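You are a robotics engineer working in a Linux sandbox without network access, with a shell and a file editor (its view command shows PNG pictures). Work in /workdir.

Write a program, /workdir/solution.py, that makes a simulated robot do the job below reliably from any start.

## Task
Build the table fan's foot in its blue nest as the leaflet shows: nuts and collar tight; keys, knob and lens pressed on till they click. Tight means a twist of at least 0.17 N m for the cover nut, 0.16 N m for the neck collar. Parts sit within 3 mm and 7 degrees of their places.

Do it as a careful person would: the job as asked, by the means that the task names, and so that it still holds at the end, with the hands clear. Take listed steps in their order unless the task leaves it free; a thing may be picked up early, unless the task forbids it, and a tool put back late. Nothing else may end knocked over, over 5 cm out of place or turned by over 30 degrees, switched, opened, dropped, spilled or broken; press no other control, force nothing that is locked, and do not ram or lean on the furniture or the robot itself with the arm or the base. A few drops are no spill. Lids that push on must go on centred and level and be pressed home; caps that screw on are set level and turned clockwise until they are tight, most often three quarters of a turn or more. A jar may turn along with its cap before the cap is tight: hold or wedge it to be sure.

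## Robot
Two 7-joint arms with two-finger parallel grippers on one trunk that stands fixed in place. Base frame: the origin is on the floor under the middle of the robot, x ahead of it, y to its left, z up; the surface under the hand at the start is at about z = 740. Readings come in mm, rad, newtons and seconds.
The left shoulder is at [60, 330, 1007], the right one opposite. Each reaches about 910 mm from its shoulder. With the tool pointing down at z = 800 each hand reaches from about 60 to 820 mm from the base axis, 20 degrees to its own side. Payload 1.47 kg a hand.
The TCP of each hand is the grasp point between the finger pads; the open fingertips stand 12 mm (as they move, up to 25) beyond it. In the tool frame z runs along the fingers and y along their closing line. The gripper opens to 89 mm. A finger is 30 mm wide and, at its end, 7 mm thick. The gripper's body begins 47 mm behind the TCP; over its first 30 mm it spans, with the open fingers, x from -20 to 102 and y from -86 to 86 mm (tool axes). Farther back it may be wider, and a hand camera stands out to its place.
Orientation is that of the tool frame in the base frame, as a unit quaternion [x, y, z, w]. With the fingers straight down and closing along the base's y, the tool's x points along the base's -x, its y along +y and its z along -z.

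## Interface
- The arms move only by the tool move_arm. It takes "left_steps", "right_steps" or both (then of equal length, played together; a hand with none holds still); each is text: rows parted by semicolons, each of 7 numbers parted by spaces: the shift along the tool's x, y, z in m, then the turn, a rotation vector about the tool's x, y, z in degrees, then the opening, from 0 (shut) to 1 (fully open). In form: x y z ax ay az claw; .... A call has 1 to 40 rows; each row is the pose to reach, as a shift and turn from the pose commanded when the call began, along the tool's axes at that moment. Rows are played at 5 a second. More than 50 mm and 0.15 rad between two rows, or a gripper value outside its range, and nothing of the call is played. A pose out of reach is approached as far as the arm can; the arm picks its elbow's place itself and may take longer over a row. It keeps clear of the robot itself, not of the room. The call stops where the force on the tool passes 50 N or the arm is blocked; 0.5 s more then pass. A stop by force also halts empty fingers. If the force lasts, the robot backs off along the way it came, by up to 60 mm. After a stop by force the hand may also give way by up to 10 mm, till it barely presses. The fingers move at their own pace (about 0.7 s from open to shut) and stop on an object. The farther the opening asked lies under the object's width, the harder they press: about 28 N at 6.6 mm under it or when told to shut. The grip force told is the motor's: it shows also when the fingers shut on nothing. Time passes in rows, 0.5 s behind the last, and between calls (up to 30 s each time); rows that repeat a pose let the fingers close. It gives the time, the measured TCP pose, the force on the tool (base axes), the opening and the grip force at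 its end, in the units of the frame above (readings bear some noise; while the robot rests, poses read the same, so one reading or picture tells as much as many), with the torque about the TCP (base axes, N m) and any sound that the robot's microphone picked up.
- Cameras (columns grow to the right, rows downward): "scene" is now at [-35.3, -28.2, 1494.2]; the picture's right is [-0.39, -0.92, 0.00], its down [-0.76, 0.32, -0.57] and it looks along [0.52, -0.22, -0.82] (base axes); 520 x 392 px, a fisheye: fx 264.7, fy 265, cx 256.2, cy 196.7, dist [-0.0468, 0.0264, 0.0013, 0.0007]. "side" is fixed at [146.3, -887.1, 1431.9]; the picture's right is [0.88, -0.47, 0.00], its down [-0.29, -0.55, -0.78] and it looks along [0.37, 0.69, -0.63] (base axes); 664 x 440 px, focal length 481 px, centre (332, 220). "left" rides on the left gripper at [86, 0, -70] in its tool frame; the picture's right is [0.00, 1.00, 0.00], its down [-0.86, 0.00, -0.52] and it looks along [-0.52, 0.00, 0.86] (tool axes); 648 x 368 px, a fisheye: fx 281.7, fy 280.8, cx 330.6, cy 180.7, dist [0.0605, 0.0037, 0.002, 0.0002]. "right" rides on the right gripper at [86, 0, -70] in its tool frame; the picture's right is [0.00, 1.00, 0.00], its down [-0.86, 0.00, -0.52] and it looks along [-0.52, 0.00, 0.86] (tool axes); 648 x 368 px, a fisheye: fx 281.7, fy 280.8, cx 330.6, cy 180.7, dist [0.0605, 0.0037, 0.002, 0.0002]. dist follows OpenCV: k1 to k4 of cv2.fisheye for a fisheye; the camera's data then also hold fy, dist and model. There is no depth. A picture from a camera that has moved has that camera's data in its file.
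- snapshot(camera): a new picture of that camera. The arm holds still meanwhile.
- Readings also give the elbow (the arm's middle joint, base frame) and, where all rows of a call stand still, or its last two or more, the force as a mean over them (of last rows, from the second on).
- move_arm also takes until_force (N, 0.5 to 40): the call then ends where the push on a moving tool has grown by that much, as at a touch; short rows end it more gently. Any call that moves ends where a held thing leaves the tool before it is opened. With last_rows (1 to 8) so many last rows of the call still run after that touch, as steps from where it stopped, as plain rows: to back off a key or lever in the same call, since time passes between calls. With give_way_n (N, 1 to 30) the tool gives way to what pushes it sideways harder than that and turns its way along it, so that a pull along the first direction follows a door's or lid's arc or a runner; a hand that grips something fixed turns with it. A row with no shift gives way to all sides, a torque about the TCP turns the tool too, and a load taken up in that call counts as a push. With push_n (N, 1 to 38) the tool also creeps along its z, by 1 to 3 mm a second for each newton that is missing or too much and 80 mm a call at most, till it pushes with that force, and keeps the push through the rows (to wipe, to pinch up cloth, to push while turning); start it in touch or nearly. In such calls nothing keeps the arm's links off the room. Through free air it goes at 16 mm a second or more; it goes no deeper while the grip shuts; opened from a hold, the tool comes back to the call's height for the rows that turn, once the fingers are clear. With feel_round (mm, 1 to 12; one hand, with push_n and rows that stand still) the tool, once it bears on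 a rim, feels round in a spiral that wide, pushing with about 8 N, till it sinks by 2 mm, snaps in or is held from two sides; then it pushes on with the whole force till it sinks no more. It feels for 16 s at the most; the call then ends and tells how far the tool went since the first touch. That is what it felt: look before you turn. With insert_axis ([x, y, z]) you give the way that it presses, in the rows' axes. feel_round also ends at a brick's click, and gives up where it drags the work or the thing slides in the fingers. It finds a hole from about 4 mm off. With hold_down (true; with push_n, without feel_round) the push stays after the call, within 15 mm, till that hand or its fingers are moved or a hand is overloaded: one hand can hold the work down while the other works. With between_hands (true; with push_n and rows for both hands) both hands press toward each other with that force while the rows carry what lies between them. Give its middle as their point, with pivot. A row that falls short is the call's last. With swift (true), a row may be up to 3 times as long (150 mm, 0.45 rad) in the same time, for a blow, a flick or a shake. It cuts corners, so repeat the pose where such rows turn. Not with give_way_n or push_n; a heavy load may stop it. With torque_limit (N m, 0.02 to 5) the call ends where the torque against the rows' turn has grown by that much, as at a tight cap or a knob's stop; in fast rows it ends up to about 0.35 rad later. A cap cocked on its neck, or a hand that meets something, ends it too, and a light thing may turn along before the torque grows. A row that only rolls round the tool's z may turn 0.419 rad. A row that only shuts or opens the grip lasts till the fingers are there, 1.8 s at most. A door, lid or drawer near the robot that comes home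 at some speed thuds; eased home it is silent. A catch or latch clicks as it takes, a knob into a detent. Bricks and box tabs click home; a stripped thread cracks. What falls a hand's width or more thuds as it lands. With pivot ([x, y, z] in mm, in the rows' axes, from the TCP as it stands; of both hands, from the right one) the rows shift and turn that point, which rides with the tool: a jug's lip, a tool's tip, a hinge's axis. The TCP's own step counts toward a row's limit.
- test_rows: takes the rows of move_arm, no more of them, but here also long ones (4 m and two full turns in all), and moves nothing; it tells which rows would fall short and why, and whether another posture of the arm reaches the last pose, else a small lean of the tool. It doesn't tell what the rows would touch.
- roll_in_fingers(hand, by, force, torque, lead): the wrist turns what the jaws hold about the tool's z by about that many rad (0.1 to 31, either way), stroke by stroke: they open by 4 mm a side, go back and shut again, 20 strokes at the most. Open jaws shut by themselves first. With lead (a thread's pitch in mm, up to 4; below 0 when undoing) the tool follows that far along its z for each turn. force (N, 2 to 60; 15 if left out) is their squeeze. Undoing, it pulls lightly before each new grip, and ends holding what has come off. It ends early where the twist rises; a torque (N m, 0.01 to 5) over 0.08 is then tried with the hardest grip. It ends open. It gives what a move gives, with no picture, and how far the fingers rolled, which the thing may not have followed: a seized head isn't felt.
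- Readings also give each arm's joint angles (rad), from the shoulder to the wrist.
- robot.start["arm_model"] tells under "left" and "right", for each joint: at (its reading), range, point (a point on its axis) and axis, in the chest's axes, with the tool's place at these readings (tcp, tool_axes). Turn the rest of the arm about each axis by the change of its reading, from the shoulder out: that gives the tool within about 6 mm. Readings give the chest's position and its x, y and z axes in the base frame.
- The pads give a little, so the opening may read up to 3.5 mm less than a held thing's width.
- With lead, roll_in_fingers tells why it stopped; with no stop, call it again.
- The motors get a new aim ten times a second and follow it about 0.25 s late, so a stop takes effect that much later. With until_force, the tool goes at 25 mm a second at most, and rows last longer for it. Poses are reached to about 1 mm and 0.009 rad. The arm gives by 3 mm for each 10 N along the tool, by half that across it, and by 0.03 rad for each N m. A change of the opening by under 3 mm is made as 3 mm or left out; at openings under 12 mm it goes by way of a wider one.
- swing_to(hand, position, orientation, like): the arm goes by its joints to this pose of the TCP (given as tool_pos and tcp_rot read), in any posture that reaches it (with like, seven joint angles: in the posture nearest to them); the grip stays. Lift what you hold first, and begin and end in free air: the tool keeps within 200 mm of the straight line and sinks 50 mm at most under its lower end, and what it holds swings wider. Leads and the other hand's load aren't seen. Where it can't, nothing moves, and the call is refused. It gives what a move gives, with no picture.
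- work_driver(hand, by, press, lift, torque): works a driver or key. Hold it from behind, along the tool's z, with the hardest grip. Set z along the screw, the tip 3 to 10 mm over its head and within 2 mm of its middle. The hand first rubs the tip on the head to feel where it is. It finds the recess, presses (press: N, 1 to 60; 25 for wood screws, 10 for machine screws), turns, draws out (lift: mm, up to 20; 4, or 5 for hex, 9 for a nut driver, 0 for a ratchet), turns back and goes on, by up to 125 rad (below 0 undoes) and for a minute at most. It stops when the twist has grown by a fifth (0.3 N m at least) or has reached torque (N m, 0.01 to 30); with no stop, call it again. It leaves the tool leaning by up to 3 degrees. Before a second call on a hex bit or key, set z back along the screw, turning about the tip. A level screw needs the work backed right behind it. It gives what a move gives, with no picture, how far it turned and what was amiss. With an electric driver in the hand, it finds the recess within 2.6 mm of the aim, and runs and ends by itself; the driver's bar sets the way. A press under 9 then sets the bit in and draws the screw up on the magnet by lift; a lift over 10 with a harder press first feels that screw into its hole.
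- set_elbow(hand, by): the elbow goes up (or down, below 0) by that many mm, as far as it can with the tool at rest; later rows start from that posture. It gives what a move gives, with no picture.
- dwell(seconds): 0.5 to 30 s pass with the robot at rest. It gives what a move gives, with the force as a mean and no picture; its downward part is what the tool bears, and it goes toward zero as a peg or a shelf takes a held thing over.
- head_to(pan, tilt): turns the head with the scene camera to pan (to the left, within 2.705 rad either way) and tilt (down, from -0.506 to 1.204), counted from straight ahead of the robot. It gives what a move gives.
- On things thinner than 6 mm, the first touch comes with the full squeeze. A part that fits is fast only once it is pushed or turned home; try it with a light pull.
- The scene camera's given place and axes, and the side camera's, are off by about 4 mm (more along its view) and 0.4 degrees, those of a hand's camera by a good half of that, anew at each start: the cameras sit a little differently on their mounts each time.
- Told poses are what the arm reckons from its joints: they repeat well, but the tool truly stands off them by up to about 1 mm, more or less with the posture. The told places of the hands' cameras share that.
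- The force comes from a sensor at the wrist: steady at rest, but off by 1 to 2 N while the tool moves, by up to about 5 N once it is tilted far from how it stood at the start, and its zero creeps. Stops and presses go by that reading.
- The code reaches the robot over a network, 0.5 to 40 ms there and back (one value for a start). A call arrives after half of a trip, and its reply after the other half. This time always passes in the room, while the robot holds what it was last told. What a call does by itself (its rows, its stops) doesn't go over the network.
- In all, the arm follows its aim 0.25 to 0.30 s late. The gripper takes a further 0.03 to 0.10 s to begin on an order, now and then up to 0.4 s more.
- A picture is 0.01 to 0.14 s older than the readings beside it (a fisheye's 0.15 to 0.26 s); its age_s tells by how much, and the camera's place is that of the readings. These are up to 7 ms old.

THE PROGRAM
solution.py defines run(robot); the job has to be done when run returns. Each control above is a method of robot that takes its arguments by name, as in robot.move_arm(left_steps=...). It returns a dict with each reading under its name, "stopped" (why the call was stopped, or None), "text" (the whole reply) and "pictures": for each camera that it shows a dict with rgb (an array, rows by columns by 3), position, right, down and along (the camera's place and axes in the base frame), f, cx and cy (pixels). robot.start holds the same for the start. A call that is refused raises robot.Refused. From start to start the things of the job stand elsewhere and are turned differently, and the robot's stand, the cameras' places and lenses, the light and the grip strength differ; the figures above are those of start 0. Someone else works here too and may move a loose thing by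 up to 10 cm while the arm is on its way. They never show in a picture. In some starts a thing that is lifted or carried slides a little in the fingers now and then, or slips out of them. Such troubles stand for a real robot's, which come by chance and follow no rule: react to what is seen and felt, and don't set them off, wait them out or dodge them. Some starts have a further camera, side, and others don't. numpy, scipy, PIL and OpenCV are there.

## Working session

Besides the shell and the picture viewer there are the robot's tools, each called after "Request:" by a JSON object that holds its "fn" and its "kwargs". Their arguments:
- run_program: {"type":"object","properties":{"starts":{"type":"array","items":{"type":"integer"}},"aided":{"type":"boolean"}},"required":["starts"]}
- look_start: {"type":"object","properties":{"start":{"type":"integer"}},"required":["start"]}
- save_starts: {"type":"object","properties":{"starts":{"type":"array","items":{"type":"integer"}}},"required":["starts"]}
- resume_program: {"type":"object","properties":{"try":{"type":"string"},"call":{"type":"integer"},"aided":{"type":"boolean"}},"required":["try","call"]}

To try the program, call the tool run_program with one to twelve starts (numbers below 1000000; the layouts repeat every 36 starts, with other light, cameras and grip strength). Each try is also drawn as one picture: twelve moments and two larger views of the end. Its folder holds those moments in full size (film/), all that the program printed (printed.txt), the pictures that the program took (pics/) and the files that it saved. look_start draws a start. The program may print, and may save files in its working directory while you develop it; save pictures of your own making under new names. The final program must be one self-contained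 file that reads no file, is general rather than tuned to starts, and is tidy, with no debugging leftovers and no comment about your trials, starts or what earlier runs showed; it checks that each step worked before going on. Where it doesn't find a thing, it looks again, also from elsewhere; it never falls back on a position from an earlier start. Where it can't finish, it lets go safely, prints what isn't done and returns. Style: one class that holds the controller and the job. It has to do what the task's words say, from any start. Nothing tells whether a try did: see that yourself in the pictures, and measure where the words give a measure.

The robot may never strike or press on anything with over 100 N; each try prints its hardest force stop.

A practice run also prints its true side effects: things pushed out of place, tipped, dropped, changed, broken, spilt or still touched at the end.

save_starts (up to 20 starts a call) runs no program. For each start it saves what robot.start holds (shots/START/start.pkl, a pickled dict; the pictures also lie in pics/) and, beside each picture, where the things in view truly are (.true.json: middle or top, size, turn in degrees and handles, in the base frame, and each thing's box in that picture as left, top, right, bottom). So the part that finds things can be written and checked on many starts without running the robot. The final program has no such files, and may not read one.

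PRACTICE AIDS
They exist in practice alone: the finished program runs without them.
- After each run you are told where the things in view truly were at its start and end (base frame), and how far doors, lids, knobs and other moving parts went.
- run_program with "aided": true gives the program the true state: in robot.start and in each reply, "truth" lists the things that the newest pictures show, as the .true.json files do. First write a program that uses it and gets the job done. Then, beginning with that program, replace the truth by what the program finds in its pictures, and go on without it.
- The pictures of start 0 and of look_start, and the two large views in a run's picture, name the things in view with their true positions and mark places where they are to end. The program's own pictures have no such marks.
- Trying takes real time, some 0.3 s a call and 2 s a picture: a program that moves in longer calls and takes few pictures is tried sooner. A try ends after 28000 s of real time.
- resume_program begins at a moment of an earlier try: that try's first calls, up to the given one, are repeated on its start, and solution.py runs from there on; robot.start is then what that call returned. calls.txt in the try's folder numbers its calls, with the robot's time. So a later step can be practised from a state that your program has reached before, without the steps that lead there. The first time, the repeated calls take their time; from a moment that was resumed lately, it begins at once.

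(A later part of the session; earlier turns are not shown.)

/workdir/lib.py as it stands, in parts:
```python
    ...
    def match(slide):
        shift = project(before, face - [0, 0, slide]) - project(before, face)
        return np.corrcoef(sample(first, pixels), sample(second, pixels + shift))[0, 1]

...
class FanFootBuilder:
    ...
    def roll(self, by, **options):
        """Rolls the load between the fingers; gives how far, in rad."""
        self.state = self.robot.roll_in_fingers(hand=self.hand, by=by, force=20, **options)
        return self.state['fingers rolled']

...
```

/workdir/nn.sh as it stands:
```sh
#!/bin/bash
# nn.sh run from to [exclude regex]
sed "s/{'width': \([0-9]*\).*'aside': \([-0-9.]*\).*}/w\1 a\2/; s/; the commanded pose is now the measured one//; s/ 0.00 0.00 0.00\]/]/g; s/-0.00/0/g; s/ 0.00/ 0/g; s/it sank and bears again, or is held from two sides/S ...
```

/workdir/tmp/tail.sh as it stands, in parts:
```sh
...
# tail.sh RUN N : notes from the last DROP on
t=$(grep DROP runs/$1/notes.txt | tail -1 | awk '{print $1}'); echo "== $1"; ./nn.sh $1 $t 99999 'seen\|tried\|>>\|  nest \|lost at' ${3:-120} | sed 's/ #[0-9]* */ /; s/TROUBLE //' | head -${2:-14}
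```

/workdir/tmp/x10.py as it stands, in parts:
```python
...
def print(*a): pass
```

Request:
{"fn": "run_program", "kwargs": {"starts": [120,121,122,123,124,125,126,127,128,129,130,131]}}

```text
start 120: the program ran to its end; ended at 1501 s after 782 calls; force stops 0; side effects: none; picture: runs/035_start120/film.png
truly, at the start (base frame, mm): iron weight middle [402.0, 342.0, 750.0], turned -114.0 degrees; iron weight middle [747.0, 361.0, 750.0], turned 11.0 degrees; run capacitor middle [525.0, 325.0, 756.0], turned 135.0 degrees; terminal block middle [408.0, 440.0, 749.0], turned 118.0 degrees; speed switch middle [755.0, 44.0, 764.0], turned -81.0 degrees; clockwork timer middle [728.0, 139.0, 766.0], turned 167.0 degrees; pilot lamp middle [435.0, 283.0, 763.0], turned 72.0 degrees; top cover middle [670.0, -238.0, 770.0], turned -90.0 degrees; trim ring middle [420.0, -331.0, 744.0], turned 93.0 degrees; neck tube middle [554.0, -242.0, 775.0], turned -16.0 degrees; cover nut middle [705.0, 279.0, 746.0], turned 54.0 degrees; cover nut middle [503.0, 479.0, 746.0], turned 151.0 degrees; piano key middle [649.0, -69.0, 747.0], turned 138.0 degrees; piano key middle [505.0, -119.0, 747.0], turned 34.0 degrees; piano key middle [389.0, 66.0, 747.0], turned -41.0 degrees; piano key middle [451.0, -145.0, 747.0], turned -124.0 degrees
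truly, at the end (base frame, mm): iron weight middle [571.0, 117.0, 766.0], turned -133.0 degrees; iron weight middle [571.0, -18.0, 766.0], turned -59.0 degrees; run capacitor middle [573.0, 49.0, 772.0], turned 90.0 degrees; terminal block middle [529.0, 102.0, 765.0], turned 90.0 degrees; speed switch middle [493.0, 84.0, 780.0], turned -90.0 degrees; clockwork timer middle [499.0, -12.0, 782.0], turned -90.0 degrees; pilot lamp middle [531.0, 42.0, 779.0], turned 53.0 degrees; top cover middle [536.0, 49.0, 786.0], turned -90.0 degrees; trim ring middle [499.0, -12.0, 798.0], turned 133.0 degrees; neck tube middle [574.0, 49.0, 829.0], turned 15.0 degrees; cover nut middle [571.0, -18.0, 800.0], turned -40.0 degrees; cover nut middle [571.0, 118.0, 800.0], turned 95.0 degrees; piano key middle [494.0, 117.0, 803.0], turned -91.0 degrees; piano key middle [493.0, 95.0, 803.0], turned 90.0 degrees; piano key middle [493.0, 73.0, 803.0], turned -90.0 degrees; piano key middle [493.0, 51.0, 803.0], turned -90.0 degrees
built 19 real 1771 cpu 34

start 121: the program ran to its end; ended at 2945 s after 1220 calls; force stops 0; side effects: none; picture: runs/035_start121/film.png
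truly, at the start (base frame, mm): iron weight middle [771.0, 53.0, 750.0], turned -26.0 degrees; iron weight middle [732.0, -108.0, 750.0], turned -33.0 degrees; run capacitor middle [719.0, 283.0, 756.0], turned -156.0 degrees; terminal block middle [469.0, 89.0, 749.0], turned -110.0 degrees; speed switch middle [792.0, 256.0, 764.0], turned 104.0 degrees; clockwork timer middle [482.0, 306.0, 766.0], turned -170.0 degrees; pilot lamp middle [529.0, 95.0, 763.0], turned 169.0 degrees; top cover middle [713.0, -367.0, 770.0], turned -4.0 degrees; trim ring middle [511.0, -352.0, 744.0], turned 161.0 degrees; neck tube middle [528.0, -220.0, 775.0], turned 110.0 degrees; cover nut middle [555.0, 279.0, 746.0], turned -26.0 degrees; cover nut middle [561.0, 159.0, 746.0], turned 48.0 degrees; piano key middle [707.0, -238.0, 747.0], turned 47.0 degrees; piano key middle [439.0, 28.0, 747.0], turned -23.0 degrees; piano key middle [549.0, -431.0, 747.0], turned 154.0 degrees; piano key middle [488.0, 194.0, 747.0], turned 54.0 degrees
truly, at the end (base frame, mm): iron weight middle [621.0, -118.0, 766.0], turned -66.0 degrees; iron weight middle [620.0, 18.0, 766.0], turned -24.0 degrees; run capacitor middle [622.0, -50.0, 772.0], turned 90.0 degrees; terminal block middle [578.0, 2.0, 765.0], turned -90.0 degrees; speed switch middle [542.0, -17.0, 780.0], turned -90.0 degrees; clockwork timer middle [548.0, -113.0, 782.0], turned 180.0 degrees; pilot lamp middle [581.0, -58.0, 779.0], turned -141.0 degrees; top cover middle [585.0, -51.0, 786.0], turned -90.0 degrees; trim ring middle [549.0, -112.0, 798.0], turned -179.0 degrees; neck tube middle [623.0, -50.0, 829.0], turned 130.0 degrees; cover nut middle [621.0, -118.0, 800.0], turned -83.0 degrees; cover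 nut middle [621.0, 18.0, 800.0], turned 28.0 degrees; piano key middle [542.0, 16.0, 803.0], turned 90.0 degrees; piano key middle [542.0, -6.0, 803.0], turned -89.0 degrees; piano key middle [542.0, -28.0, 803.0], turned -89.0 degrees; piano key middle [542.0, -50.0, 803.0], turned 91.0 degrees
Trying again: the red key has slid in the fingers
Trying again: the nut did not screw down
Trying again: the nut did not screw down
Trying again: the nut did not screw down
Trying again: the nut did not screw down
Trying again: the nut did not screw down
Trying again: the nut did not screw down
built 19 real 3591 cpu 71

start 122: the program ran to its end; ended at 1809 s after 960 calls; force stops 0; side effects: none; picture: runs/035_start122/film.png
truly, at the start (base frame, mm): iron weight middle [771.0, 216.0, 750.0], turned -134.0 degrees; iron weight middle [780.0, 464.0, 750.0], turned 89.0 degrees; run capacitor middle [433.0, 457.0, 756.0], turned -163.0 degrees; terminal block middle [567.0, 464.0, 749.0], turned 100.0 degrees; speed switch middle [542.0, 354.0, 764.0], turned -86.0 degrees; clockwork timer middle [752.0, 323.0, 766.0], turned -142.0 degrees; pilot lamp middle [827.0, 484.0, 763.0], turned -68.0 degrees; top cover middle [642.0, -238.0, 770.0], turned -103.0 degrees; trim ring middle [489.0, -123.0, 744.0], turned 80.0 degrees; neck tube middle [782.0, -3.0, 775.0], turned 133.0 degrees; cover nut middle [455.0, 244.0, 746.0], turned -150.0 degrees; cover nut middle [636.0, 325.0, 746.0], turned -141.0 degrees; piano key middle [690.0, 219.0, 747.0], turned 91.0 degrees; piano key middle [578.0, -62.0, 747.0], turned 176.0 degrees; piano key middle [715.0, 29.0, 747.0], turned 157.0 degrees; piano key middle [436.0, 166.0, 747.0], turned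 -4.0 degrees
truly, at the end (base frame, mm): iron weight middle [622.0, 32.0, 766.0], turned -154.0 degrees; iron weight middle [622.0, 168.0, 766.0], turned 59.0 degrees; run capacitor middle [623.0, 100.0, 772.0], turned 90.0 degrees; terminal block middle [579.0, 152.0, 765.0], turned 89.0 degrees; speed switch middle [543.0, 134.0, 780.0], turned -90.0 degrees; clockwork timer middle [549.0, 38.0, 782.0], turned -180.0 degrees; pilot lamp middle [581.0, 92.0, 779.0], turned -96.0 degrees; top cover middle [585.0, 101.0, 786.0], turned -90.0 degrees; trim ring middle [549.0, 38.0, 798.0], turned 91.0 degrees; neck tube middle [623.0, 101.0, 829.0], turned 132.0 degrees; cover nut middle [621.0, 32.0, 800.0], turned 177.0 degrees; cover nut middle [621.0, 168.0, 800.0], turned -176.0 degrees; piano key middle [543.0, 167.0, 803.0], turned 90.0 degrees; piano key middle [543.0, 145.0, 803.0], turned 89.0 degrees; piano key middle [543.0, 123.0, 803.0], turned 90.0 degrees; piano key middle [543.0, 101.0, 803.0], turned -90.0 degrees
Trying again: the switch slipped out
Trying again: the lens has slid in the fingers
built 19 real 1966 cpu 47

start 123: the program ran to its end; ended at 1816 s after 929 calls; force stops 0; side effects: none; picture: runs/035_start123/film.png
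truly, at the start (base frame, mm): iron weight middle [443.0, -70.0, 750.0], turned -131.0 degrees; iron weight middle [723.0, 32.0, 750.0], turned 13.0 degrees; run capacitor middle [617.0, 228.0, 756.0], turned -64.0 degrees; terminal block middle [711.0, 216.0, 749.0], turned 30.0 degrees; speed switch middle [822.0, 326.0, 764.0], turned 172.0 degrees; clockwork timer middle [524.0, 167.0, 766.0], turned -55.0 degrees; pilot lamp middle [667.0, 190.0, 763.0], turned 123.0 degrees; top cover middle [730.0, -340.0, 770.0], turned -84.0 degrees; trim ring middle [545.0, -406.0, 744.0], turned 120.0 degrees; neck tube middle [740.0, -164.0, 775.0], turned 52.0 degrees; cover nut middle [795.0, 211.0, 746.0], turned -53.0 degrees; cover nut middle [585.0, 363.0, 746.0], turned 159.0 degrees; piano key middle [566.0, 238.0, 747.0], turned 58.0 degrees; piano key middle [475.0, -230.0, 747.0], turned -142.0 degrees; piano key middle [719.0, 95.0, 747.0], turned -110.0 degrees; piano key middle [769.0, -62.0, 747.0], turned -33.0 degrees
truly, at the end (base frame, mm): iron weight middle [622.0, 18.0, 766.0], turned -102.0 degrees; iron weight middle [620.0, -118.0, 766.0], turned -7.0 degrees; run capacitor middle [623.0, -50.0, 772.0], turned -90.0 degrees; terminal block middle [579.0, 3.0, 765.0], turned -90.0 degrees; speed switch middle [543.0, -16.0, 780.0], turned -90.0 degrees; clockwork timer middle [549.0, -112.0, 782.0], turned 0.0 degrees; pilot lamp middle [581.0, -58.0, 779.0], turned 92.0 degrees; top cover middle [585.0, -50.0, 786.0], turned -90.0 degrees; trim ring middle [549.0, -112.0, 798.0], turned 149.0 degrees; neck tube middle [623.0, -51.0, 829.0], turned 72.0 degrees; cover nut middle [621.0, -118.0, 800.0], turned -109.0 degrees; cover nut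 middle [621.0, 18.0, 800.0], turned 114.0 degrees; piano key middle [543.0, 17.0, 803.0], turned -90.0 degrees; piano key middle [543.0, -5.0, 803.0], turned -90.0 degrees; piano key middle [543.0, -27.0, 803.0], turned 90.0 degrees; piano key middle [543.0, -49.0, 803.0], turned 90.0 degrees
built 19 real 1962 cpu 55

start 124: the program ran to its end; ended at 1498 s after 774 calls; force stops 0; side effects: none; picture: runs/035_start124/film.png
truly, at the start (base frame, mm): iron weight middle [682.0, -196.0, 750.0], turned 123.0 degrees; iron weight middle [436.0, 230.0, 750.0], turned 8.0 degrees; run capacitor middle [667.0, -10.0, 756.0], turned -58.0 degrees; terminal block middle [517.0, 351.0, 749.0], turned 110.0 degrees; speed switch middle [433.0, 328.0, 764.0], turned -62.0 degrees; clockwork timer middle [526.0, 465.0, 766.0], turned 80.0 degrees; pilot lamp middle [682.0, 211.0, 763.0], turned 70.0 degrees; top cover middle [717.0, -351.0, 770.0], turned -11.0 degrees; trim ring middle [450.0, -285.0, 744.0], turned 76.0 degrees; neck tube middle [505.0, -389.0, 775.0], turned 140.0 degrees; cover nut middle [419.0, 89.0, 746.0], turned 21.0 degrees; cover nut middle [647.0, 254.0, 746.0], turned -67.0 degrees; piano key middle [484.0, 147.0, 747.0], turned -15.0 degrees; piano key middle [636.0, 142.0, 747.0], turned 59.0 degrees; piano key middle [406.0, -149.0, 747.0], turned 156.0 degrees; piano key middle [576.0, 116.0, 747.0], turned -141.0 degrees
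truly, at the end (base frame, mm): iron weight middle [571.0, -118.0, 766.0], turned 133.0 degrees; iron weight middle [570.0, 18.0, 766.0], turned -2.0 degrees; run capacitor middle [573.0, -50.0, 772.0], turned -90.0 degrees; terminal block middle [529.0, 2.0, 765.0], turned 90.0 degrees; speed switch middle [492.0, -16.0, 780.0], turned -90.0 degrees; clockwork timer middle [498.0, -113.0, 782.0], turned 0.0 degrees; pilot lamp middle [531.0, -58.0, 779.0], turned 39.0 degrees; top cover middle [535.0, -50.0, 786.0], turned -91.0 degrees; trim ring middle [498.0, -112.0, 798.0], turned 96.0 degrees; neck tube middle [573.0, -51.0, 829.0], turned 180.0 degrees; cover nut middle [571.0, 18.0, 800.0], turned 15.0 degrees; cover nut middle [571.0, -118.0, 800.0], turned -114.0 degrees; piano key middle [492.0, 17.0, 803.0], turned -90.0 degrees; piano key middle [492.0, -5.0, 803.0], turned -90.0 degrees; piano key middle [492.0, -27.0, 803.0], turned 90.0 degrees; piano key middle [492.0, -49.0, 803.0], turned 90.0 degrees
Trying again: the red key is not between the fingers
built 19 real 1788 cpu 32

start 125: the program ran to its end; ended at 1537 s after 772 calls; force stops 0; side effects: none; picture: runs/035_start125/film.png
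truly, at the start (base frame, mm): iron weight middle [637.0, 197.0, 750.0], turned -106.0 degrees; iron weight middle [743.0, 226.0, 750.0], turned 37.0 degrees; run capacitor middle [575.0, 357.0, 756.0], turned 175.0 degrees; terminal block middle [729.0, 335.0, 749.0], turned -93.0 degrees; speed switch middle [667.0, 480.0, 764.0], turned 67.0 degrees; clockwork timer middle [481.0, 452.0, 766.0], turned 90.0 degrees; pilot lamp middle [722.0, 154.0, 763.0], turned -164.0 degrees; top cover middle [670.0, -275.0, 770.0], turned -90.0 degrees; trim ring middle [461.0, -144.0, 744.0], turned 86.0 degrees; neck tube middle [584.0, -449.0, 775.0], turned 11.0 degrees; cover nut middle [555.0, 260.0, 746.0], turned -6.0 degrees; cover nut middle [494.0, 217.0, 746.0], turned -123.0 degrees; piano key middle [509.0, -292.0, 747.0], turned 52.0 degrees; piano key middle [489.0, 320.0, 747.0], turned -113.0 degrees; piano key middle [745.0, -85.0, 747.0], turned -162.0 degrees; piano key middle [749.0, 29.0, 747.0], turned -135.0 degrees
truly, at the end (base frame, mm): iron weight middle [620.0, -68.0, 766.0], turned -137.0 degrees; iron weight middle [622.0, 67.0, 766.0], turned 26.0 degrees; run capacitor middle [623.0, 0.0, 772.0], turned 89.0 degrees; terminal block middle [579.0, 52.0, 765.0], turned -90.0 degrees; speed switch middle [543.0, 34.0, 780.0], turned -90.0 degrees; clockwork timer middle [548.0, -62.0, 782.0], turned 90.0 degrees; pilot lamp middle [581.0, -8.0, 779.0], turned 176.0 degrees; top cover middle [585.0, -1.0, 786.0], turned -90.0 degrees; trim ring middle [549.0, -63.0, 798.0], turned 66.0 degrees; neck tube middle [623.0, -1.0, 829.0], turned 50.0 degrees; cover nut middle [621.0, -68.0, 800.0], turned -54.0 degrees; cover nut middle [621.0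, 68.0, 800.0], turned -149.0 degrees; piano key middle [543.0, 67.0, 803.0], turned 90.0 degrees; piano key middle [543.0, 45.0, 803.0], turned 90.0 degrees; piano key middle [543.0, 23.0, 803.0], turned -90.0 degrees; piano key middle [543.0, 1.0, 803.0], turned 90.0 degrees
built 19 real 1743 cpu 36

start 126: the program ran to its end; ended at 1614 s after 856 calls; force stops 0; side effects: none; picture: runs/035_start126/film.png
truly, at the start (base frame, mm): iron weight middle [558.0, 432.0, 750.0], turned 98.0 degrees; iron weight middle [782.0, -44.0, 750.0], turned 162.0 degrees; run capacitor middle [451.0, -44.0, 756.0], turned 89.0 degrees; terminal block middle [606.0, 136.0, 749.0], turned 131.0 degrees; speed switch middle [422.0, 291.0, 764.0], turned -85.0 degrees; clockwork timer middle [657.0, 419.0, 766.0], turned -22.0 degrees; pilot lamp middle [760.0, 190.0, 763.0], turned 117.0 degrees; top cover middle [733.0, -312.0, 770.0], turned 108.0 degrees; trim ring middle [517.0, -230.0, 744.0], turned -68.0 degrees; neck tube middle [459.0, -467.0, 775.0], turned 161.0 degrees; cover nut middle [473.0, 199.0, 746.0], turned 69.0 degrees; cover nut middle [447.0, 39.0, 746.0], turned 134.0 degrees; piano key middle [710.0, 231.0, 747.0], turned -179.0 degrees; piano key middle [494.0, 146.0, 747.0], turned -139.0 degrees; piano key middle [597.0, -231.0, 747.0], turned 55.0 degrees; piano key middle [448.0, -235.0, 747.0], turned -43.0 degrees
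truly, at the end (base frame, mm): iron weight middle [622.0, 18.0, 766.0], turned 69.0 degrees; iron weight middle [620.0, -118.0, 766.0], turned 162.0 degrees; run capacitor middle [623.0, -50.0, 772.0], turned 91.0 degrees; terminal block middle [579.0, 2.0, 765.0], turned 90.0 degrees; speed switch middle [543.0, -17.0, 780.0], turned -90.0 degrees; clockwork timer middle [548.0, -112.0, 782.0], turned 0.0 degrees; pilot lamp middle [581.0, -58.0, 779.0], turned 64.0 degrees; top cover middle [585.0, -50.0, 786.0], turned -90.0 degrees; trim ring middle [549.0, -112.0, 798.0], turned -68.0 degrees; neck tube middle [623.0, -50.0, 829.0], turned -150.0 degrees; cover nut middle [621.0, 18.0, 800.0], turned 35.0 degrees; cover nut middle [621.0, -118.0, 800.0], turned 99.0 degrees; piano key middle [543.0, 16.0, 803.0], turned 90.0 degrees; piano key middle [543.0, -6.0, 803.0], turned 90.0 degrees; piano key middle [543.0, -28.0, 803.0], turned 90.0 degrees; piano key middle [543.0, -50.0, 803.0], turned 90.0 degrees
built 19 real 1855 cpu 35

start 127: the program ran to its end; ended at 1546 s after 782 calls; force stops 0; side effects: none; picture: runs/035_start127/film.png
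truly, at the start (base frame, mm): iron weight middle [394.0, 315.0, 750.0], turned -64.0 degrees; iron weight middle [712.0, 216.0, 750.0], turned -106.0 degrees; run capacitor middle [657.0, -217.0, 756.0], turned 179.0 degrees; terminal block middle [387.0, 43.0, 749.0], turned 157.0 degrees; speed switch middle [601.0, 148.0, 764.0], turned -7.0 degrees; clockwork timer middle [446.0, 144.0, 766.0], turned 82.0 degrees; pilot lamp middle [602.0, 232.0, 763.0], turned -81.0 degrees; top cover middle [685.0, -431.0, 770.0], turned -138.0 degrees; trim ring middle [498.0, -488.0, 744.0], turned -121.0 degrees; neck tube middle [382.0, -417.0, 775.0], turned -125.0 degrees; cover nut middle [462.0, -194.0, 746.0], turned 117.0 degrees; cover nut middle [715.0, 343.0, 746.0], turned -162.0 degrees; piano key middle [366.0, -10.0, 747.0], turned 87.0 degrees; piano key middle [375.0, 174.0, 747.0], turned -60.0 degrees; piano key middle [353.0, -280.0, 747.0], turned 85.0 degrees; piano key middle [664.0, -21.0, 747.0], turned 110.0 degrees
truly, at the end (base frame, mm): iron weight middle [571.0, -118.0, 766.0], turned -101.0 degrees; iron weight middle [570.0, 18.0, 766.0], turned -116.0 degrees; run capacitor middle [573.0, -51.0, 772.0], turned -90.0 degrees; terminal block middle [529.0, 1.0, 765.0], turned 90.0 degrees; speed switch middle [492.0, -17.0, 780.0], turned -90.0 degrees; clockwork timer middle [498.0, -113.0, 782.0], turned 0.0 degrees; pilot lamp middle [531.0, -58.0, 779.0], turned -114.0 degrees; top cover middle [535.0, -51.0, 786.0], turned -91.0 degrees; trim ring middle [498.0, -112.0, 798.0], turned -71.0 degrees; neck tube middle [573.0, -51.0, 829.0], turned -74.0 degrees; cover nut middle [571.0, -118.0, 800.0], turned 144.0 degrees; cover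 nut middle [571.0, 18.0, 800.0], turned 156.0 degrees; piano key middle [493.0, 16.0, 803.0], turned 90.0 degrees; piano key middle [493.0, -6.0, 803.0], turned -90.0 degrees; piano key middle [492.0, -28.0, 803.0], turned 89.0 degrees; piano key middle [492.0, -50.0, 803.0], turned -89.0 degrees
Trying again: the capacitor has slid in the fingers
built 19 real 1778 cpu 34

start 128: the program ran to its end; ended at 2151 s after 1220 calls; force stops 0; side effects: none; picture: runs/035_start128/film.png
truly, at the start (base frame, mm): iron weight middle [799.0, 287.0, 750.0], turned 66.0 degrees; iron weight middle [679.0, 214.0, 750.0], turned -43.0 degrees; run capacitor middle [656.0, 99.0, 756.0], turned -3.0 degrees; terminal block middle [715.0, 151.0, 749.0], turned 19.0 degrees; speed switch middle [351.0, 147.0, 764.0], turned 89.0 degrees; clockwork timer middle [489.0, 223.0, 766.0], turned -118.0 degrees; pilot lamp middle [438.0, 309.0, 763.0], turned 49.0 degrees; top cover middle [684.0, -455.0, 770.0], turned -92.0 degrees; trim ring middle [669.0, -140.0, 744.0], turned -165.0 degrees; neck tube middle [496.0, -339.0, 775.0], turned -86.0 degrees; cover nut middle [530.0, 392.0, 746.0], turned 11.0 degrees; cover nut middle [664.0, 52.0, 746.0], turned 102.0 degrees; piano key middle [425.0, -273.0, 747.0], turned -60.0 degrees; piano key middle [384.0, -91.0, 747.0], turned 108.0 degrees; piano key middle [673.0, -59.0, 747.0], turned -71.0 degrees; piano key middle [692.0, 0.0, 747.0], turned 125.0 degrees
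truly, at the end (base frame, mm): iron weight middle [570.0, -118.0, 766.0], turned 83.0 degrees; iron weight middle [571.0, 18.0, 766.0], turned -53.0 degrees; run capacitor middle [572.0, -50.0, 772.0], turned -90.0 degrees; terminal block middle [529.0, 2.0, 765.0], turned -90.0 degrees; speed switch middle [493.0, -15.0, 780.0], turned -90.0 degrees; clockwork timer middle [498.0, -112.0, 782.0], turned 180.0 degrees; pilot lamp middle [531.0, -58.0, 779.0], turned 5.0 degrees; top cover middle [534.0, -50.0, 786.0], turned -90.0 degrees; trim ring middle [498.0, -112.0, 798.0], turned -145.0 degrees; neck tube middle [572.0, -50.0, 829.0], turned -67.0 degrees; cover nut middle [571.0, 18.0, 800.0], turned -51.0 degrees; cover nut middle [571.0, -118.0, 800.0], turned 107.0 degrees; piano key middle [493.0, 18.0, 803.0], turned -90.0 degrees; piano key middle [493.0, -4.0, 803.0], turned 89.0 degrees; piano key middle [493.0, -26.0, 803.0], turned -90.0 degrees; piano key middle [492.0, -48.0, 803.0], turned -90.0 degrees
Trying again: the weight slipped out
Trying again: the switch slipped out
Trying again: the switch slipped out
Trying again: the red key has slid in the fingers
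Trying again: the blue key has slid in the fingers
Trying again: the collar did not go in
built 19 real 3234 cpu 51

start 129: the program ran to its end; ended at 1488 s after 735 calls; force stops 0; side effects: none; picture: runs/035_start129/film.png
truly, at the start (base frame, mm): iron weight middle [366.0, 119.0, 750.0], turned -72.0 degrees; iron weight middle [620.0, 114.0, 750.0], turned -40.0 degrees; run capacitor middle [666.0, 287.0, 756.0], turned 30.0 degrees; terminal block middle [477.0, 167.0, 749.0], turned -140.0 degrees; speed switch middle [624.0, -46.0, 764.0], turned -88.0 degrees; clockwork timer middle [586.0, 251.0, 766.0], turned 156.0 degrees; pilot lamp middle [369.0, 205.0, 763.0], turned -67.0 degrees; top cover middle [666.0, -358.0, 770.0], turned -136.0 degrees; trim ring middle [396.0, -326.0, 744.0], turned -147.0 degrees; neck tube middle [481.0, -297.0, 775.0], turned 33.0 degrees; cover nut middle [382.0, 388.0, 746.0], turned -159.0 degrees; cover nut middle [713.0, 134.0, 746.0], turned -92.0 degrees; piano key middle [326.0, 9.0, 747.0], turned 119.0 degrees; piano key middle [578.0, -188.0, 747.0], turned -86.0 degrees; piano key middle [465.0, -376.0, 747.0], turned -65.0 degrees; piano key middle [541.0, 138.0, 747.0], turned -170.0 degrees
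truly, at the end (base frame, mm): iron weight middle [520.0, -118.0, 766.0], turned -82.0 degrees; iron weight middle [520.0, 18.0, 766.0], turned -40.0 degrees; run capacitor middle [523.0, -50.0, 772.0], turned -90.0 degrees; terminal block middle [479.0, 2.0, 765.0], turned -90.0 degrees; speed switch middle [443.0, -16.0, 780.0], turned -90.0 degrees; clockwork timer middle [448.0, -112.0, 782.0], turned 90.0 degrees; pilot lamp middle [481.0, -58.0, 779.0], turned -89.0 degrees; top cover middle [485.0, -50.0, 786.0], turned -90.0 degrees; trim ring middle [449.0, -111.0, 798.0], turned -18.0 degrees; neck tube middle [523.0, -50.0, 829.0], turned 62.0 degrees; cover nut middle [521.0, 18.0, 800.0], turned 146.0 degrees; cover nut middle [521.0, -118.0, 800.0], turned -6.0 degrees; piano key middle [443.0, 17.0, 803.0], turned 91.0 degrees; piano key middle [443.0, -5.0, 803.0], turned -90.0 degrees; piano key middle [443.0, -27.0, 803.0], turned 91.0 degrees; piano key middle [443.0, -49.0, 803.0], turned -90.0 degrees
Trying again: the terminal block is not between the fingers
built 19 real 1755 cpu 33

start 130: the program ran to its end; ended at 1840 s after 949 calls; force stops 0; side effects: none; picture: runs/035_start130/film.png
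truly, at the start (base frame, mm): iron weight middle [730.0, 200.0, 750.0], turned -43.0 degrees; iron weight middle [464.0, 261.0, 750.0], turned 72.0 degrees; run capacitor middle [478.0, -26.0, 756.0], turned -127.0 degrees; terminal block middle [591.0, 383.0, 749.0], turned 97.0 degrees; speed switch middle [787.0, 356.0, 764.0], turned 167.0 degrees; clockwork timer middle [553.0, 266.0, 766.0], turned -66.0 degrees; pilot lamp middle [661.0, 176.0, 763.0], turned 63.0 degrees; top cover middle [720.0, -320.0, 770.0], turned -79.0 degrees; trim ring middle [738.0, -50.0, 744.0], turned -41.0 degrees; neck tube middle [682.0, -125.0, 775.0], turned -86.0 degrees; cover nut middle [687.0, 278.0, 746.0], turned -4.0 degrees; cover nut middle [484.0, 180.0, 746.0], turned -119.0 degrees; piano key middle [454.0, 35.0, 747.0], turned 24.0 degrees; piano key middle [744.0, 99.0, 747.0], turned 148.0 degrees; piano key middle [579.0, -258.0, 747.0], turned 55.0 degrees; piano key middle [521.0, 345.0, 747.0], turned -159.0 degrees
truly, at the end (base frame, mm): iron weight middle [621.0, -68.0, 766.0], turned -6.0 degrees; iron weight middle [621.0, 67.0, 766.0], turned 61.0 degrees; run capacitor middle [623.0, 0.0, 772.0], turned -90.0 degrees; terminal block middle [579.0, 52.0, 765.0], turned 90.0 degrees; speed switch middle [543.0, 34.0, 780.0], turned -90.0 degrees; clockwork timer middle [548.0, -62.0, 782.0], turned 0.0 degrees; pilot lamp middle [581.0, -8.0, 779.0], turned 43.0 degrees; top cover middle [585.0, -1.0, 786.0], turned -90.0 degrees; trim ring middle [549.0, -62.0, 798.0], turned -41.0 degrees; neck tube middle [623.0, -1.0, 829.0], turned -55.0 degrees; cover nut middle [621.0, -68.0, 800.0], turned -156.0 degrees; cover nut middle [621.0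, 68.0, 800.0], turned -143.0 degrees; piano key middle [543.0, 67.0, 803.0], turned -89.0 degrees; piano key middle [543.0, 45.0, 803.0], turned -90.0 degrees; piano key middle [543.0, 23.0, 803.0], turned 90.0 degrees; piano key middle [542.0, 1.0, 803.0], turned 90.0 degrees
Trying again: the terminal block was not gripped well
Trying again: the timer slipped out
Trying again: the blue key has slid in the fingers
built 19 real 1973 cpu 46

start 131: the program ran to its end; ended at 2791 s after 1638 calls; force stops 0; side effects: none; picture: runs/035_start131/film.png
truly, at the start (base frame, mm): iron weight middle [716.0, 220.0, 750.0], turned -8.0 degrees; iron weight middle [791.0, 298.0, 750.0], turned 12.0 degrees; run capacitor middle [567.0, 255.0, 756.0], turned -6.0 degrees; terminal block middle [512.0, 400.0, 749.0], turned 57.0 degrees; speed switch middle [733.0, 389.0, 764.0], turned 88.0 degrees; clockwork timer middle [605.0, 306.0, 766.0], turned -89.0 degrees; pilot lamp middle [579.0, 462.0, 763.0], turned 81.0 degrees; top cover middle [746.0, -189.0, 770.0], turned -90.0 degrees; trim ring middle [536.0, -88.0, 744.0], turned -104.0 degrees; neck tube middle [448.0, -176.0, 775.0], turned 23.0 degrees; cover nut middle [475.0, 464.0, 746.0], turned 141.0 degrees; cover nut middle [483.0, 544.0, 746.0], turned -105.0 degrees; piano key middle [419.0, 267.0, 747.0], turned 134.0 degrees; piano key middle [726.0, 28.0, 747.0], turned 145.0 degrees; piano key middle [481.0, 335.0, 747.0], turned 145.0 degrees; piano key middle [709.0, 305.0, 747.0], turned 60.0 degrees
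truly, at the end (base frame, mm): iron weight middle [621.0, 168.0, 766.0], turned -18.0 degrees; iron weight middle [621.0, 32.0, 766.0], turned -8.0 degrees; run capacitor middle [623.0, 100.0, 772.0], turned 90.0 degrees; terminal block middle [579.0, 152.0, 765.0], turned 90.0 degrees; speed switch middle [543.0, 134.0, 780.0], turned -90.0 degrees; clockwork timer middle [548.0, 38.0, 782.0], turned -90.0 degrees; pilot lamp middle [581.0, 92.0, 779.0], turned -7.0 degrees; top cover middle [585.0, 101.0, 786.0], turned -90.0 degrees; trim ring middle [549.0, 39.0, 798.0], turned -94.0 degrees; neck tube middle [587.0, 39.0, 807.0], turned -164.0 degrees; cover nut middle [621.0, 168.0, 800.0], turned 75.0 degrees; cover nut middle [621.0, 32.0, 800.0], turned 177.0 degrees; piano key middle [543.0, 167.0, 803.0], turned 90.0 degrees; piano key middle [543.0, 145.0, 803.0], turned 89.0 degrees; piano key middle [543.0, 123.0, 803.0], turned 90.0 degrees; piano key middle [543.0, 101.0, 803.0], turned -90.0 degrees
Trying again: the collar did not go in
Trying again: the collar slipped out
built 19 real 3924 cpu 113
```

```bash
cd /workdir; t=$(grep " nut [lr]" runs/035_start121/notes.txt | head -1 | awk '{print $1}'); ./nn.sh 035_start121 $t 2500 'seen\|tried\|stops so\|  nest \|astride\|examined' 170 | sed 's/ #[0-9]* */ /; s/the twist at the wrist rose to the torque asked for/TW/; s/fingers rolled//' | head -70
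```

```text
 791.1 inspected [-0.22 0.43 -0.23 0 0 -0.21] 0.84
 791.1 nut right w23 a0 0 True [561.8 158.3 740.1] 11.00
 810.1 gripped 22.80 [0.38 -0.09 0] 0.72 [0.32 -0.09 0.09 0.19 0.18 0]
 818.2 slide -0.25 22.80
 824.9 lowered [0.04 -0.59 -6.18 -0.02 -0.36 0.21] [0.52 -0.51 0.10]
 830.7 pulled 0 [-0.19 0.80 1.10]
 900.1 rolled 828.70 : 19.373 / strokes: 7
 975.3 rolled 829.70 : 16.755 / strokes: 8 / stopped: TW
 986.7 rolled 829.70 : 0.017 / strokes: 2 / stopped: TW
 991.5 nut left w23 a 0 False [555.7 278.3 740.1] 7.23
1023.1 gripped 21.90 [0.07 -0.16 0] 0.75 [0.11 -0.16 0.72 -0.10 -0.12 0]
1034.1 set down [446.5 228.3 740.2 -0.57 -0.23 -9.76]
1038.0 nut right w23 a0 0 True [446.5 228.3 740.1 0 0 -9.75] 11.00
1057.9 gripped 22.80 [-0.21 -0.18 0] 0.67 [-0.58 -0.18 -0.63]
1065.7 slide -0.50 22.80
1072.3 lowered [0.26 -0.03 -6.49 -0.02 0.11 -0.31] [-0.09 -0.04 -0.30]
1077.7 pulled 0 [-0.35 1.48 1.10]
1147.6 rolled 828.70 : 19.897 / strokes: 7
1222.4 rolled 828.40 : 16.406 / strokes: 8 / stopped: TW
1282.2 rolled 829.60 : 9.634 / strokes: 10
1307.2 rolled 829.60 : 0.035 / strokes: 5 / stopped: the arm has no room for the strokes
1331.4 rolled 829.70 : 0.035 / strokes: 5 / stopped: the arm has no room for the strokes
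1355.8 rolled 829.80 : 0.035 / strokes: 5 / stopped: the arm has no room for the strokes
1379.6 rolled 829.80 : 0.035 / strokes: 5 / stopped: the arm has no room for the strokes
1382.9 rolled 829.80 : 0.0 / strokes: 3 / stopped: the arm has no room for the strokes
1386.1 rolled 829.80 : 0.0 / strokes: 3 / stopped: the arm has no room for the strokes
1389.4 rolled 829.80 : 0.0 / strokes: 3 / stopped: the arm has no room for the strokes
1391.0 TROUBLE the nut did not screw down
1393.0 pulled 0 [-0.12 0.62 0.50]
1415.1 nut right w23 a0 0 True [622.6 -118.7 794.3 0 0 -90.2] 6.04
1438.4 gripped 21.90 [0.15 -0.10 0] 0.67 [0.06 -0.10 -0.59 0.15 0.21 0]
1439.7 lowered [0.00 0 -0.53 0 0 0] [0.44 -0.06 -0.10]
1445.8 pulled 0 [-0.22 2.08 -0.29]
1459.2 rolled 823.60 : 0.017 / strokes: 2 / stopped: TW
1470.5 rolled 823.60 : 0.017 / strokes: 2 / stopped: TW
1489.1 rolled 823.50 : -4.032 / strokes: 3
1490.9 TROUBLE the nut did not screw down
1492.3 pulled 0 [1.15 -0.79 0.39]
1510.4 nut right w23 a0 0 True [622.5 -118.7 795.9 0 0 -90.2] 8.42
1523.4 gripped 22.50 [-0.12 -0.20 0] 0.42 [-0.34 -0.20 -0.41 -0.12 0.23 0]
1524.6 lowered [0.01 0 -1.50 0 0 0] [0.50 -0.30 -0.20]
1530.4 pulled 0 [-0.45 0.61 -0.10]
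1553.4 rolled 824.10 : 2.286 / strokes: 3 / stopped: TW
1583.6 rolled 823.80 : 2.461 / strokes: 5 / stopped: TW
1594.5 rolled 823.70 : 0.0 / strokes: 2 / stopped: TW
1640.8 rolled 824.30 : -8.744 / strokes: 5
1642.6 TROUBLE the nut did not screw down
1644.0 pulled 0 [0.92 0.54 0.10]
1703.6 nut right w23 a0 0 True [621.8 -119.1 795.7 0 0 -90.2] 8.16
1724.2 gripped 21.30 [-0.64 0.34 0] 0.27 [-0.35 0.34 -0.31 0.04 0.25 0]
1725.4 lowered [0.01 0 -1.90 0 0 0] [-0.01 -0.32 0.10]
1731.2 pulled 0 [-3.16 -2.77 0.20]
1770.7 rolled 824.80 : 6.65 / strokes: 5 / stopped: TW
1782.4 rolled 824.90 : 0.017 / strokes: 2 / stopped: TW
1841.4 rolled 826.90 : -10.664 / strokes: 6
1843.2 TROUBLE the nut did not screw down
1844.6 pulled 0 [0.39 -1.10 -0.10]
1861.5 nut right w23 a0 0 True [622.5 -118.7 797.1 0 0 -90.2] 10.66
1873.3 gripped 22.80 [-0.16 -0.40 0] 0.49 [-0.19 -0.40 0.12 -0.03 -0.11 0]
1874.5 lowered [-0.01 0 -2.74 0 0 0] [0.47 0.38 0.20]
1880.3 pulled 0 [-2.70 0.41 -0.19]
1928.3 rolled 825.40 : 8.639 / strokes: 5 / stopped: TW
1939.4 rolled 825.40 : 0.017 / strokes: 2 / stopped: TW
1999.6 rolled 826.20 : -12.654 / strokes: 6
2001.4 TROUBLE the nut did not screw down
2002.7 pulled 0 [0.79 1.26 -0.29]
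2021.9 nut right w23 a0 0 True [622.5 -119.0 797.2 0 0 -90.2] 10.43
2034.5 gripped 22.80 [-0.29 -0.25 0] 0.27 [-0.22 -0.25 0.24 0.06 0.10 0]
2035.8 lowered [0.01 0 -3.06 0 0 0] [0.45 -0.03 -0.40]
2041.4 pulled 0 [-1.74 -0.19 -0.10]
```

```bash
cd /workdir && for s in 131 128; do t=$(grep " tube [lr]" runs/035_start$s/notes.txt | head -1 | awk '{print $1}'); echo == $s; ./nn.sh 035_start$s $t 9999 'seen\|tried\|stops so\|astride' 130 | sed 's/ #[0-9]* */ /; s/the twist at the wrist rose to the torque asked for/TW/; s/fingers rolled//' | head -42; grep -c tried runs/035_start$s/notes.txt; done
```

```text
== 131
1424.8 tube left w25 a0 0 True [448.3 -177.2 740.0] 11.00
1446.2 gripped 24.80 [-0.08 -0.05 0] 0.72 [0.14 -0.05 -0.14 -0.05 0.10 0]
1453.3 slide -0.25 24.80
1453.3 nest [-0.13 -0.04 0.13 -0.07 0.02 -0.24] 0.87
1459.8 lowered [0.75 -0.98 -20.74 -0.29 -0.30 -0.03] [0.81 -0.40 -0.21]
1467.5 lowered [0.69 -0.85 -0.24 -0.29 -0.30 -0.03] [0.58 -0.42 -1.11]
1471.9 nest [-0.24 0.06 0.17 -0.02 -0.04 -0.23] 0.87
1471.9 inspected [-0.22 0.35 -0.13] 0.37
1471.9 collar left w45 a-9.8 14 False [716.6 -33.5 740.0] 4.75
1491.7 gripped 43.20 [0.25 -0.44 0] 0.59 [0.16 -0.44 -0.58 0.13 -0.29 0]
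1505.1 set down [605.4 -80.6 740.8 0.12 -0.46 -29.99]
1509.3 collar left w45 a0 0 True [605.4 -80.6 740.0 0 0 -29.99] 11.00
1525.9 gripped 44.00 [0.36 -0.55 0] 0.56 [0.23 -0.55 0.01 0.22 0.08 0]
1533.4 slide -0.25 44.00
1533.4 nest [-0.01 0.12 0.20 -0.06 -0.01 -0.19] 0.86
1541.9 lowered [0.01 0.05 -44.8 -0.11 -0.03 -0.43] [0.09 0.05 -1.00]
1545.0 lowered [0.16 -0.21 -32.2 -0.11 -0.03 -0.43] [0.32 -0.16 -0.30]
1550.3 lowered [0.36 0.25 -8.99 -0.11 -0.03 -0.43] [0.72 -0.04 -0.70]
1556.9 lowered [0.72 0.23 -8.59 -0.11 -0.03 -0.32] [0.68 -0.18 -0.70]
1786.6 TROUBLE the collar did not go in
1788.2 pulled 3.20 [2.41 -3.24 0.90]
1802.1 set down [605.5 -80.9 740.8 0.12 0 -39.9]
1806.4 collar left w45 a0 0 True [605.5 -80.9 740.0 0 0 -39.9] 11.00
1821.3 gripped 44.00 [0.51 -0.32 0] 0.55 [0.83 -0.32 -0.21 0.14 0.29 0]
1830.3 slide -0.25 44.00
1830.3 nest [-0.04 -0.38 0.56 -0.07 -0.03 -0.16] 0.96
1843.7 lowered [0.99 0.13 -18.31 -0.03 0.11 -0.04] [1.10 0.29 -0.80]
1850.3 lowered [1.47 0.29 -17.71 -0.03 0.11 -0.04] [0.96 0.55 -0.80]
2007.9 lowered [3.73 -0.03 -14.91 -0.22 -0.06 0.21] [1.47 0.84 -0.81]
2014.5 lowered [4.44 0.15 -14.21 -0.25 0.05 0.21] [1.04 0.59 -0.60]
2171.0 lowered [2.74 0.10 -5.51 0.22 0.06 -0.29] [1.70 0.87 -0.80]
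2176.8 pulled 0.20 [1.21 -4.02 -3.28]
2198.5 rolled 845.90 : 1.92 / strokes: 2 / stopped: the grip shut on nothing
2217.9 rolled 850.50 : 3.142 / strokes: 2 / stopped: the grip shut on nothing
2219.9 rolled 850.50 : 0.0 / strokes: 0 / stopped: the jaws are shut, and hold nothing
2222.0 rolled 850.50 : 0.0 / strokes: 0 / stopped: the jaws are shut, and hold nothing
2224.1 rolled 850.50 : 0.0 / strokes: 0 / stopped: the jaws are shut, and hold nothing
2226.1 rolled 850.50 : 0.0 / strokes: 0 / stopped: the jaws are shut, and hold nothing
2228.2 rolled 850.50 : 0.0 / strokes: 0 / stopped: the jaws are shut, and hold nothing
2230.2 rolled 850.50 : 0.0 / strokes: 0 / stopped: the jaws are shut, and hold nothing
2231.8 lost at [629.4 87.9 822.8 1.34 -0.08 -20.03]
2231.8 TROUBLE the collar slipped out
113
== 128
1664.2 tube right w25 a0 0 True [495.5 -339.0 740.5] 11.00
1679.4 gripped 24.90 [0.41 -0.34 0] 0.79 [0.86 -0.34 0.38 0 -0.23 0]
1686.2 slide 0 24.90
1686.2 nest [0.83 -1.23 -0.28 -0.06 0.02 0.26] 0.88
1694.2 lowered [0.65 0.52 -10.07 -0.14 0.08 0.25] [0.66 0.26 0.30]
1700.7 lowered [0.97 0.36 -0.77 -0.14 0.08 0.25] [0.82 0.59 -0.90]
1705.0 nest [0.84 -1.07 -0.19 0.02 -0.01 0.25] 0.87
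1705.0 inspected [0.23 -0.09 0.19] 0.46
1705.0 collar right w45 a0 0 True [412.5 -216.0 740.5] 10.99
1723.6 gripped 43.10 [-0.37 -0.36 0] 0.58 [-0.56 -0.36 0.11 -0.14 -0.08 0]
1730.5 slide -0.25 43.10
1730.5 nest [0.85 -1.21 -0.25 0.01 0.04 0.22] 0.87
1745.3 lowered [-0.67 0.53 -8.50 0.51 -0.06 0.38] [0.29 0.90 0.19]
1751.8 lowered [-0.60 0.45 -8.50 0.43 0.16 0.49] [0.44 0.87 -0.90]
1993.6 TROUBLE the collar did not go in
1995.1 pulled 3.50 [0.29 -0.81 -0.69]
2008.2 set down [412.0 -216.5 740.1 -0.12 0 30.3]
2012.4 collar right w45 a0 0 True [412.0 -216.5 739.6 0 0 30.3] 10.98
2027.4 gripped 43.10 [-0.17 0.08 0] 0.58 [0.16 0.08 0.03 0.14 0.08 0]
2034.3 slide -0.25 43.10
2034.3 nest [0.22 -1.16 -0.24 0 0.05 0.22] 0.86
2048.5 lowered [-0.14 0.22 -3.91 0.15 -0.07 0.23] [-2.02 -0.39 -0.60]
2053.7 pulled 0 [1.80 -1.00 -0.21]
2126.7 rolled 832.00 : 16.214 / strokes: 7 / stopped: TW
2138.6 rolled 832.00 : 0.017 / strokes: 2 / stopped: TW
41
```

```bash
cd /workdir && cat > tmp/c1.py <<'E'
import glob,re,sys,numpy as np
part=sys.argv[1]
for f in sorted(g for p in sys.argv[2:] for g in glob.glob(f'/workdir/runs/{p}*/notes.txt')):
    cur=None; out=[]; n=0
    for l in open(f):
        m=re.match(r'\s*([\d.]+) #\d+ ([a-z ]+) (left|right) \{',l)
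        if m: cur=m.group(2); hand=m.group(3)[0]
        if cur!=part: continue
        v=[[float(x) for x in g.split()] for g in re.findall(r'\[([-\d. ]+)\]',l)]
        if ' tried ' in l: n+=1; continue
        if n and 'stops so' not in l: out.append(f'P{n}'); n=0
        if ' gripped ' in l: w=l.split()[3]
        if ' slide ' in l: out.append(f'|{hand} w{w}')
        if ' lowered ' in l or ' pushed ' in l: out.append(f'({v[0][0]:.1f},{v[0][1]:.1f}){v[0][2]:.1f}')
        if ' rolled ' in l: out.append('r'+re.search(r'rolled: (\S+)',l).group(1)[:4]+('T' if 'twist' in l else '!' if 'stopped' in l else ''))
        if 'TROUBLE' in l: out.append('X')
    if out: print(f.split('/')[-2].replace('_start',':'),' '.join(out)[:200])
E
python3 tmp/c1.py collar 026 033 034 035; ./nn.sh 035_start128 1752 1850 'stops so' 130 | sed 's/ #[0-9]* */ /' | head -14
```

```text
026:72 |r w44.10 (0.4,-0.1)-45.6 (-0.5,-0.3)-42.3 (0.1,0.0)-8.9 (0.0,0.0)-4.7 r15.8T r0.01T
026:73 |r w43.20 (-0.0,-0.2)-8.1 (-0.9,0.2)-3.3 r16.5 r0.36T r0.01T
026:75 |r w43.50 (-0.2,0.3)-3.8 r15.8 r0.52T r0.01T
026:76 |r w43.20 (0.7,-0.3)-4.3 r15.8T r0.01T
026:77 |r w43.90 (-0.0,-0.2)-46.1 (-0.0,-0.5)-46.0 P5 (0.3,1.3)-4.1 r15.6T r0.01T
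026:78 |r w43.70 (0.6,-0.5)-4.5 r16.0 r0.36T r0.01T
026:79 |r w44.00 (0.1,0.4)-44.8 (0.3,-0.3)-28.2 (0.4,0.2)-4.2 r16.6T r0.01T
026:80 |r w43.80 (-0.1,-0.2)-4.2 r16.1T r0.01T
026:81 |r w43.70 (0.5,-0.1)-4.8 r16.0T r0.0T
026:82 |r w43.70 (0.3,0.1)-44.7 (0.0,-0.1)-25.9 (0.3,0.7)-4.2 r16.4 r0.01T r0.01T
026:83 |r w43.70 (0.4,0.1)-46.0 (-0.1,0.2)-45.7 P10 (-1.6,0.2)-4.0 r16.4 r0.01T r0.01T
033:12 |r w43.20 (0.3,0.3)-41.5 (0.0,0.2)-41.7 P37 X |r w44.00 (0.7,0.4)-4.4 r16.0T r0.01T
033:13 |r w43.20 (-1.2,0.2)-54.8 (-1.2,0.0)-52.9 P1 (0.8,-0.0)-47.6 (0.9,-0.3)-47.3 P37 X |r w43.20 (-0.2,0.1)-45.6 (-0.8,0.4)-45.6 P1 (0.9,-0.2)-3.9 r15.8T r0.01T
033:15 |r w43.60 (-0.2,-0.1)-45.5 (-0.3,0.0)-45.2 P1 (0.1,-0.0)-9.7 (-1.0,0.2)-8.9 P5 (-0.7,0.7)-4.4 r16.5 r0.01T r0.01T
033:16 |r w43.90 (0.9,0.7)-53.9 (0.3,0.1)-53.8 P37 X |r w43.70 (0.5,-0.3)-45.3 (0.2,0.2)-30.3 (0.2,0.2)-9.3 (0.8,-0.2)-4.6 r16.3T r0.01T
033:17 |r w44.10 (0.7,-0.1)-4.2 r16.2T r0.01T
033:18 |r w43.00 (0.3,0.1)-3.5 r16.0T r0.01T
033:19 |r w44.00 (-0.3,0.6)-4.3 r16.4 r0.15T r0.01T
033:20 |r w43.20 (-0.0,-0.2)-8.5 (-0.4,-0.2)-7.3 P12 (-0.5,0.3)-3.7 r15.8 r0.57T r0.01T
034:14 X |l w43.30 (-0.4,-0.2)-44.3 (-0.1,0.2)-29.0 (0.5,-0.2)-3.4 r16.4T r0.01T
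034:23 |l w43.90 (-0.1,0.5)-44.3 (-0.4,0.8)-30.8 (-0.8,0.3)-3.6 r16.0T r0.01T
034:26 X |r w44.00 (0.4,0.2)-4.4 r16.2 r0.17T r0.01T
034:28 |r w43.60 (0.6,-0.1)-44.4 (-0.7,-0.2)-43.8 P10 (-1.1,0.1)-3.2 r16.0 r0.52T r0.01T
034:29 X |r w43.60 (0.7,0.1)-4.5 r16.4 r0.17T r0.01T
034:30 |r w43.90 (0.4,-0.4)-3.9 r16.4 r0.17T r0.01T
034:31 |r w44.00 (-0.4,-0.1)-4.2 r15.8 r0.69T r0.01T
034:32 |r w43.50 (0.4,0.0)-3.7 r16.3T r0.01T
034:33 X |r w43.20 (-0.2,-0.1)-3.9 r16.5 r0.03T r0.01T
034:35 |r w43.60 (0.7,-0.0)-4.3 r16.2T r0.01T
035:120 |r w43.20 (0.9,0.4)-3.4 r15.8 r1.51T r0.01T
035:121 |r w44.10 (0.7,-0.3)-44.8 (0.2,-0.4)-24.9 (0.4,-0.1)-9.0 (0.4,0.2)-4.3 r16.4 r0.01T r0.01T
035:122 |l w43.70 (0.7,-0.0)-45.5 (0.3,-0.1)-44.0 P1 (-0.0,-0.4)-4.3 r15.8T r0.01T
035:123 |r w43.50 (0.5,0.0)-44.3 (0.4,0.1)-24.4 (0.4,0.6)-4.2 r15.8T r0.01T
035:124 |r w44.10 (0.6,-0.4)-44.1 (0.6,-0.3)-25.2 (0.2,-0.4)-8.1 (0.1,0.2)-3.8 r16.0T r0.01T
035:125 |r w44.00 (-0.2,0.1)-3.8 r16.5 r0.01T r0.01T
035:126 |r w43.20 (-0.9,-0.1)-3.7 r16.2T r0.01T
035:127 |r w44.10 (-0.3,0.0)-4.1 r16.5T r0.01T
035:128 |r w43.10 (-0.7,0.5)-8.5 (-0.6,0.5)-8.5 P37 X |r w43.10 (-0.1,0.2)-3.9 r16.2T r0.01T
035:129 |r w44.10 (-0.3,0.3)-3.9 r16.0 r0.36T r0.01T
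035:130 |r w43.60 (0.5,-0.1)-4.0 r16.0 r0.34T r0.01T
035:131 |l w44.00 (0.0,0.1)-44.8 (0.2,-0.2)-32.2 (0.4,0.2)-9.0 (0.7,0.2)-8.6 P37 X |l w44.00 (1.0,0.1)-18.3 (1.5,0.3)-17.7 P23 (3.7,-0.0)-14.9 (4.4,0.1)-14.2 P23 (2.7,0.1)-5.5 r1.92! r3.14! r0.0! r0.0! r0.0! 
1756.6 tried [0.00 0] [0.36 0.08 -8.80 -0.15 0.07 -0.13] [0.55 0.60 -1.40]
1764.0 tried [-0.80 0] [-0.75 0.32 -8.00 -0.15 0.07 -0.13] [1.02 1.12 -0.60]
1770.6 tried [0.80 0] [0.81 0.33 -10.80 0.12 -0.32 -0.13] [0.40 0.60 -0.90]
1777.2 tried [0.00 -0.80] [-0.60 -0.33 -10.20 -0.18 -0.19 -0.02] [0.96 0.56 -1.60]
1784.0 tried [0.00 0.80] [0.44 0.15 -8.60 -0.32 -0.12 -0.02] [0.35 0.83 -1.10]
1790.8 tried [-0.80 -0.80] [-1.13 -0.78 -11.50 -0.24 -0.33 -0.02] [2.87 2.18 -2.21]
1797.2 tried [-0.80 0.80] [-0.72 0.74 -11.10 -0.19 0.18 -0.02] [1.10 -0.51 -2.00]
1804.0 tried [0.80 -0.80] [0.83 -1.09 -9.50 -0.01 0.36 0.13] [0.61 1.15 -1.50]
1810.8 tried [0.80 0.80] [0.60 0.42 -8.50 -0.14 -0.29 0.13] [0.42 0.89 -1.50]
1817.9 tried [-1.60 0] [-0.88 0.47 -8.70 0.23 -0.28 -0.02] [1.79 1.12 -1.41]
1824.3 tried [1.60 0] [2.04 0.58 -12.00 -0.22 -0.08 -0.13] [-1.44 0.62 -2.00]
1831.1 tried [-1.60 -0.80] [-1.23 -1.13 -9.30 -0.22 -0.08 0.34] [0.19 1.34 -1.80]
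1834.7 tried [-1.60 0.80] [-0.60 0.45 -8.60 -0.07 -0.15 -0.13] [0.79 1.07 -2.20]
1841.5 tried [1.60 -0.80] [1.94 -0.55 -9.20 0.22 0.08 -0.13] [0.47 1.30 -1.60]
```

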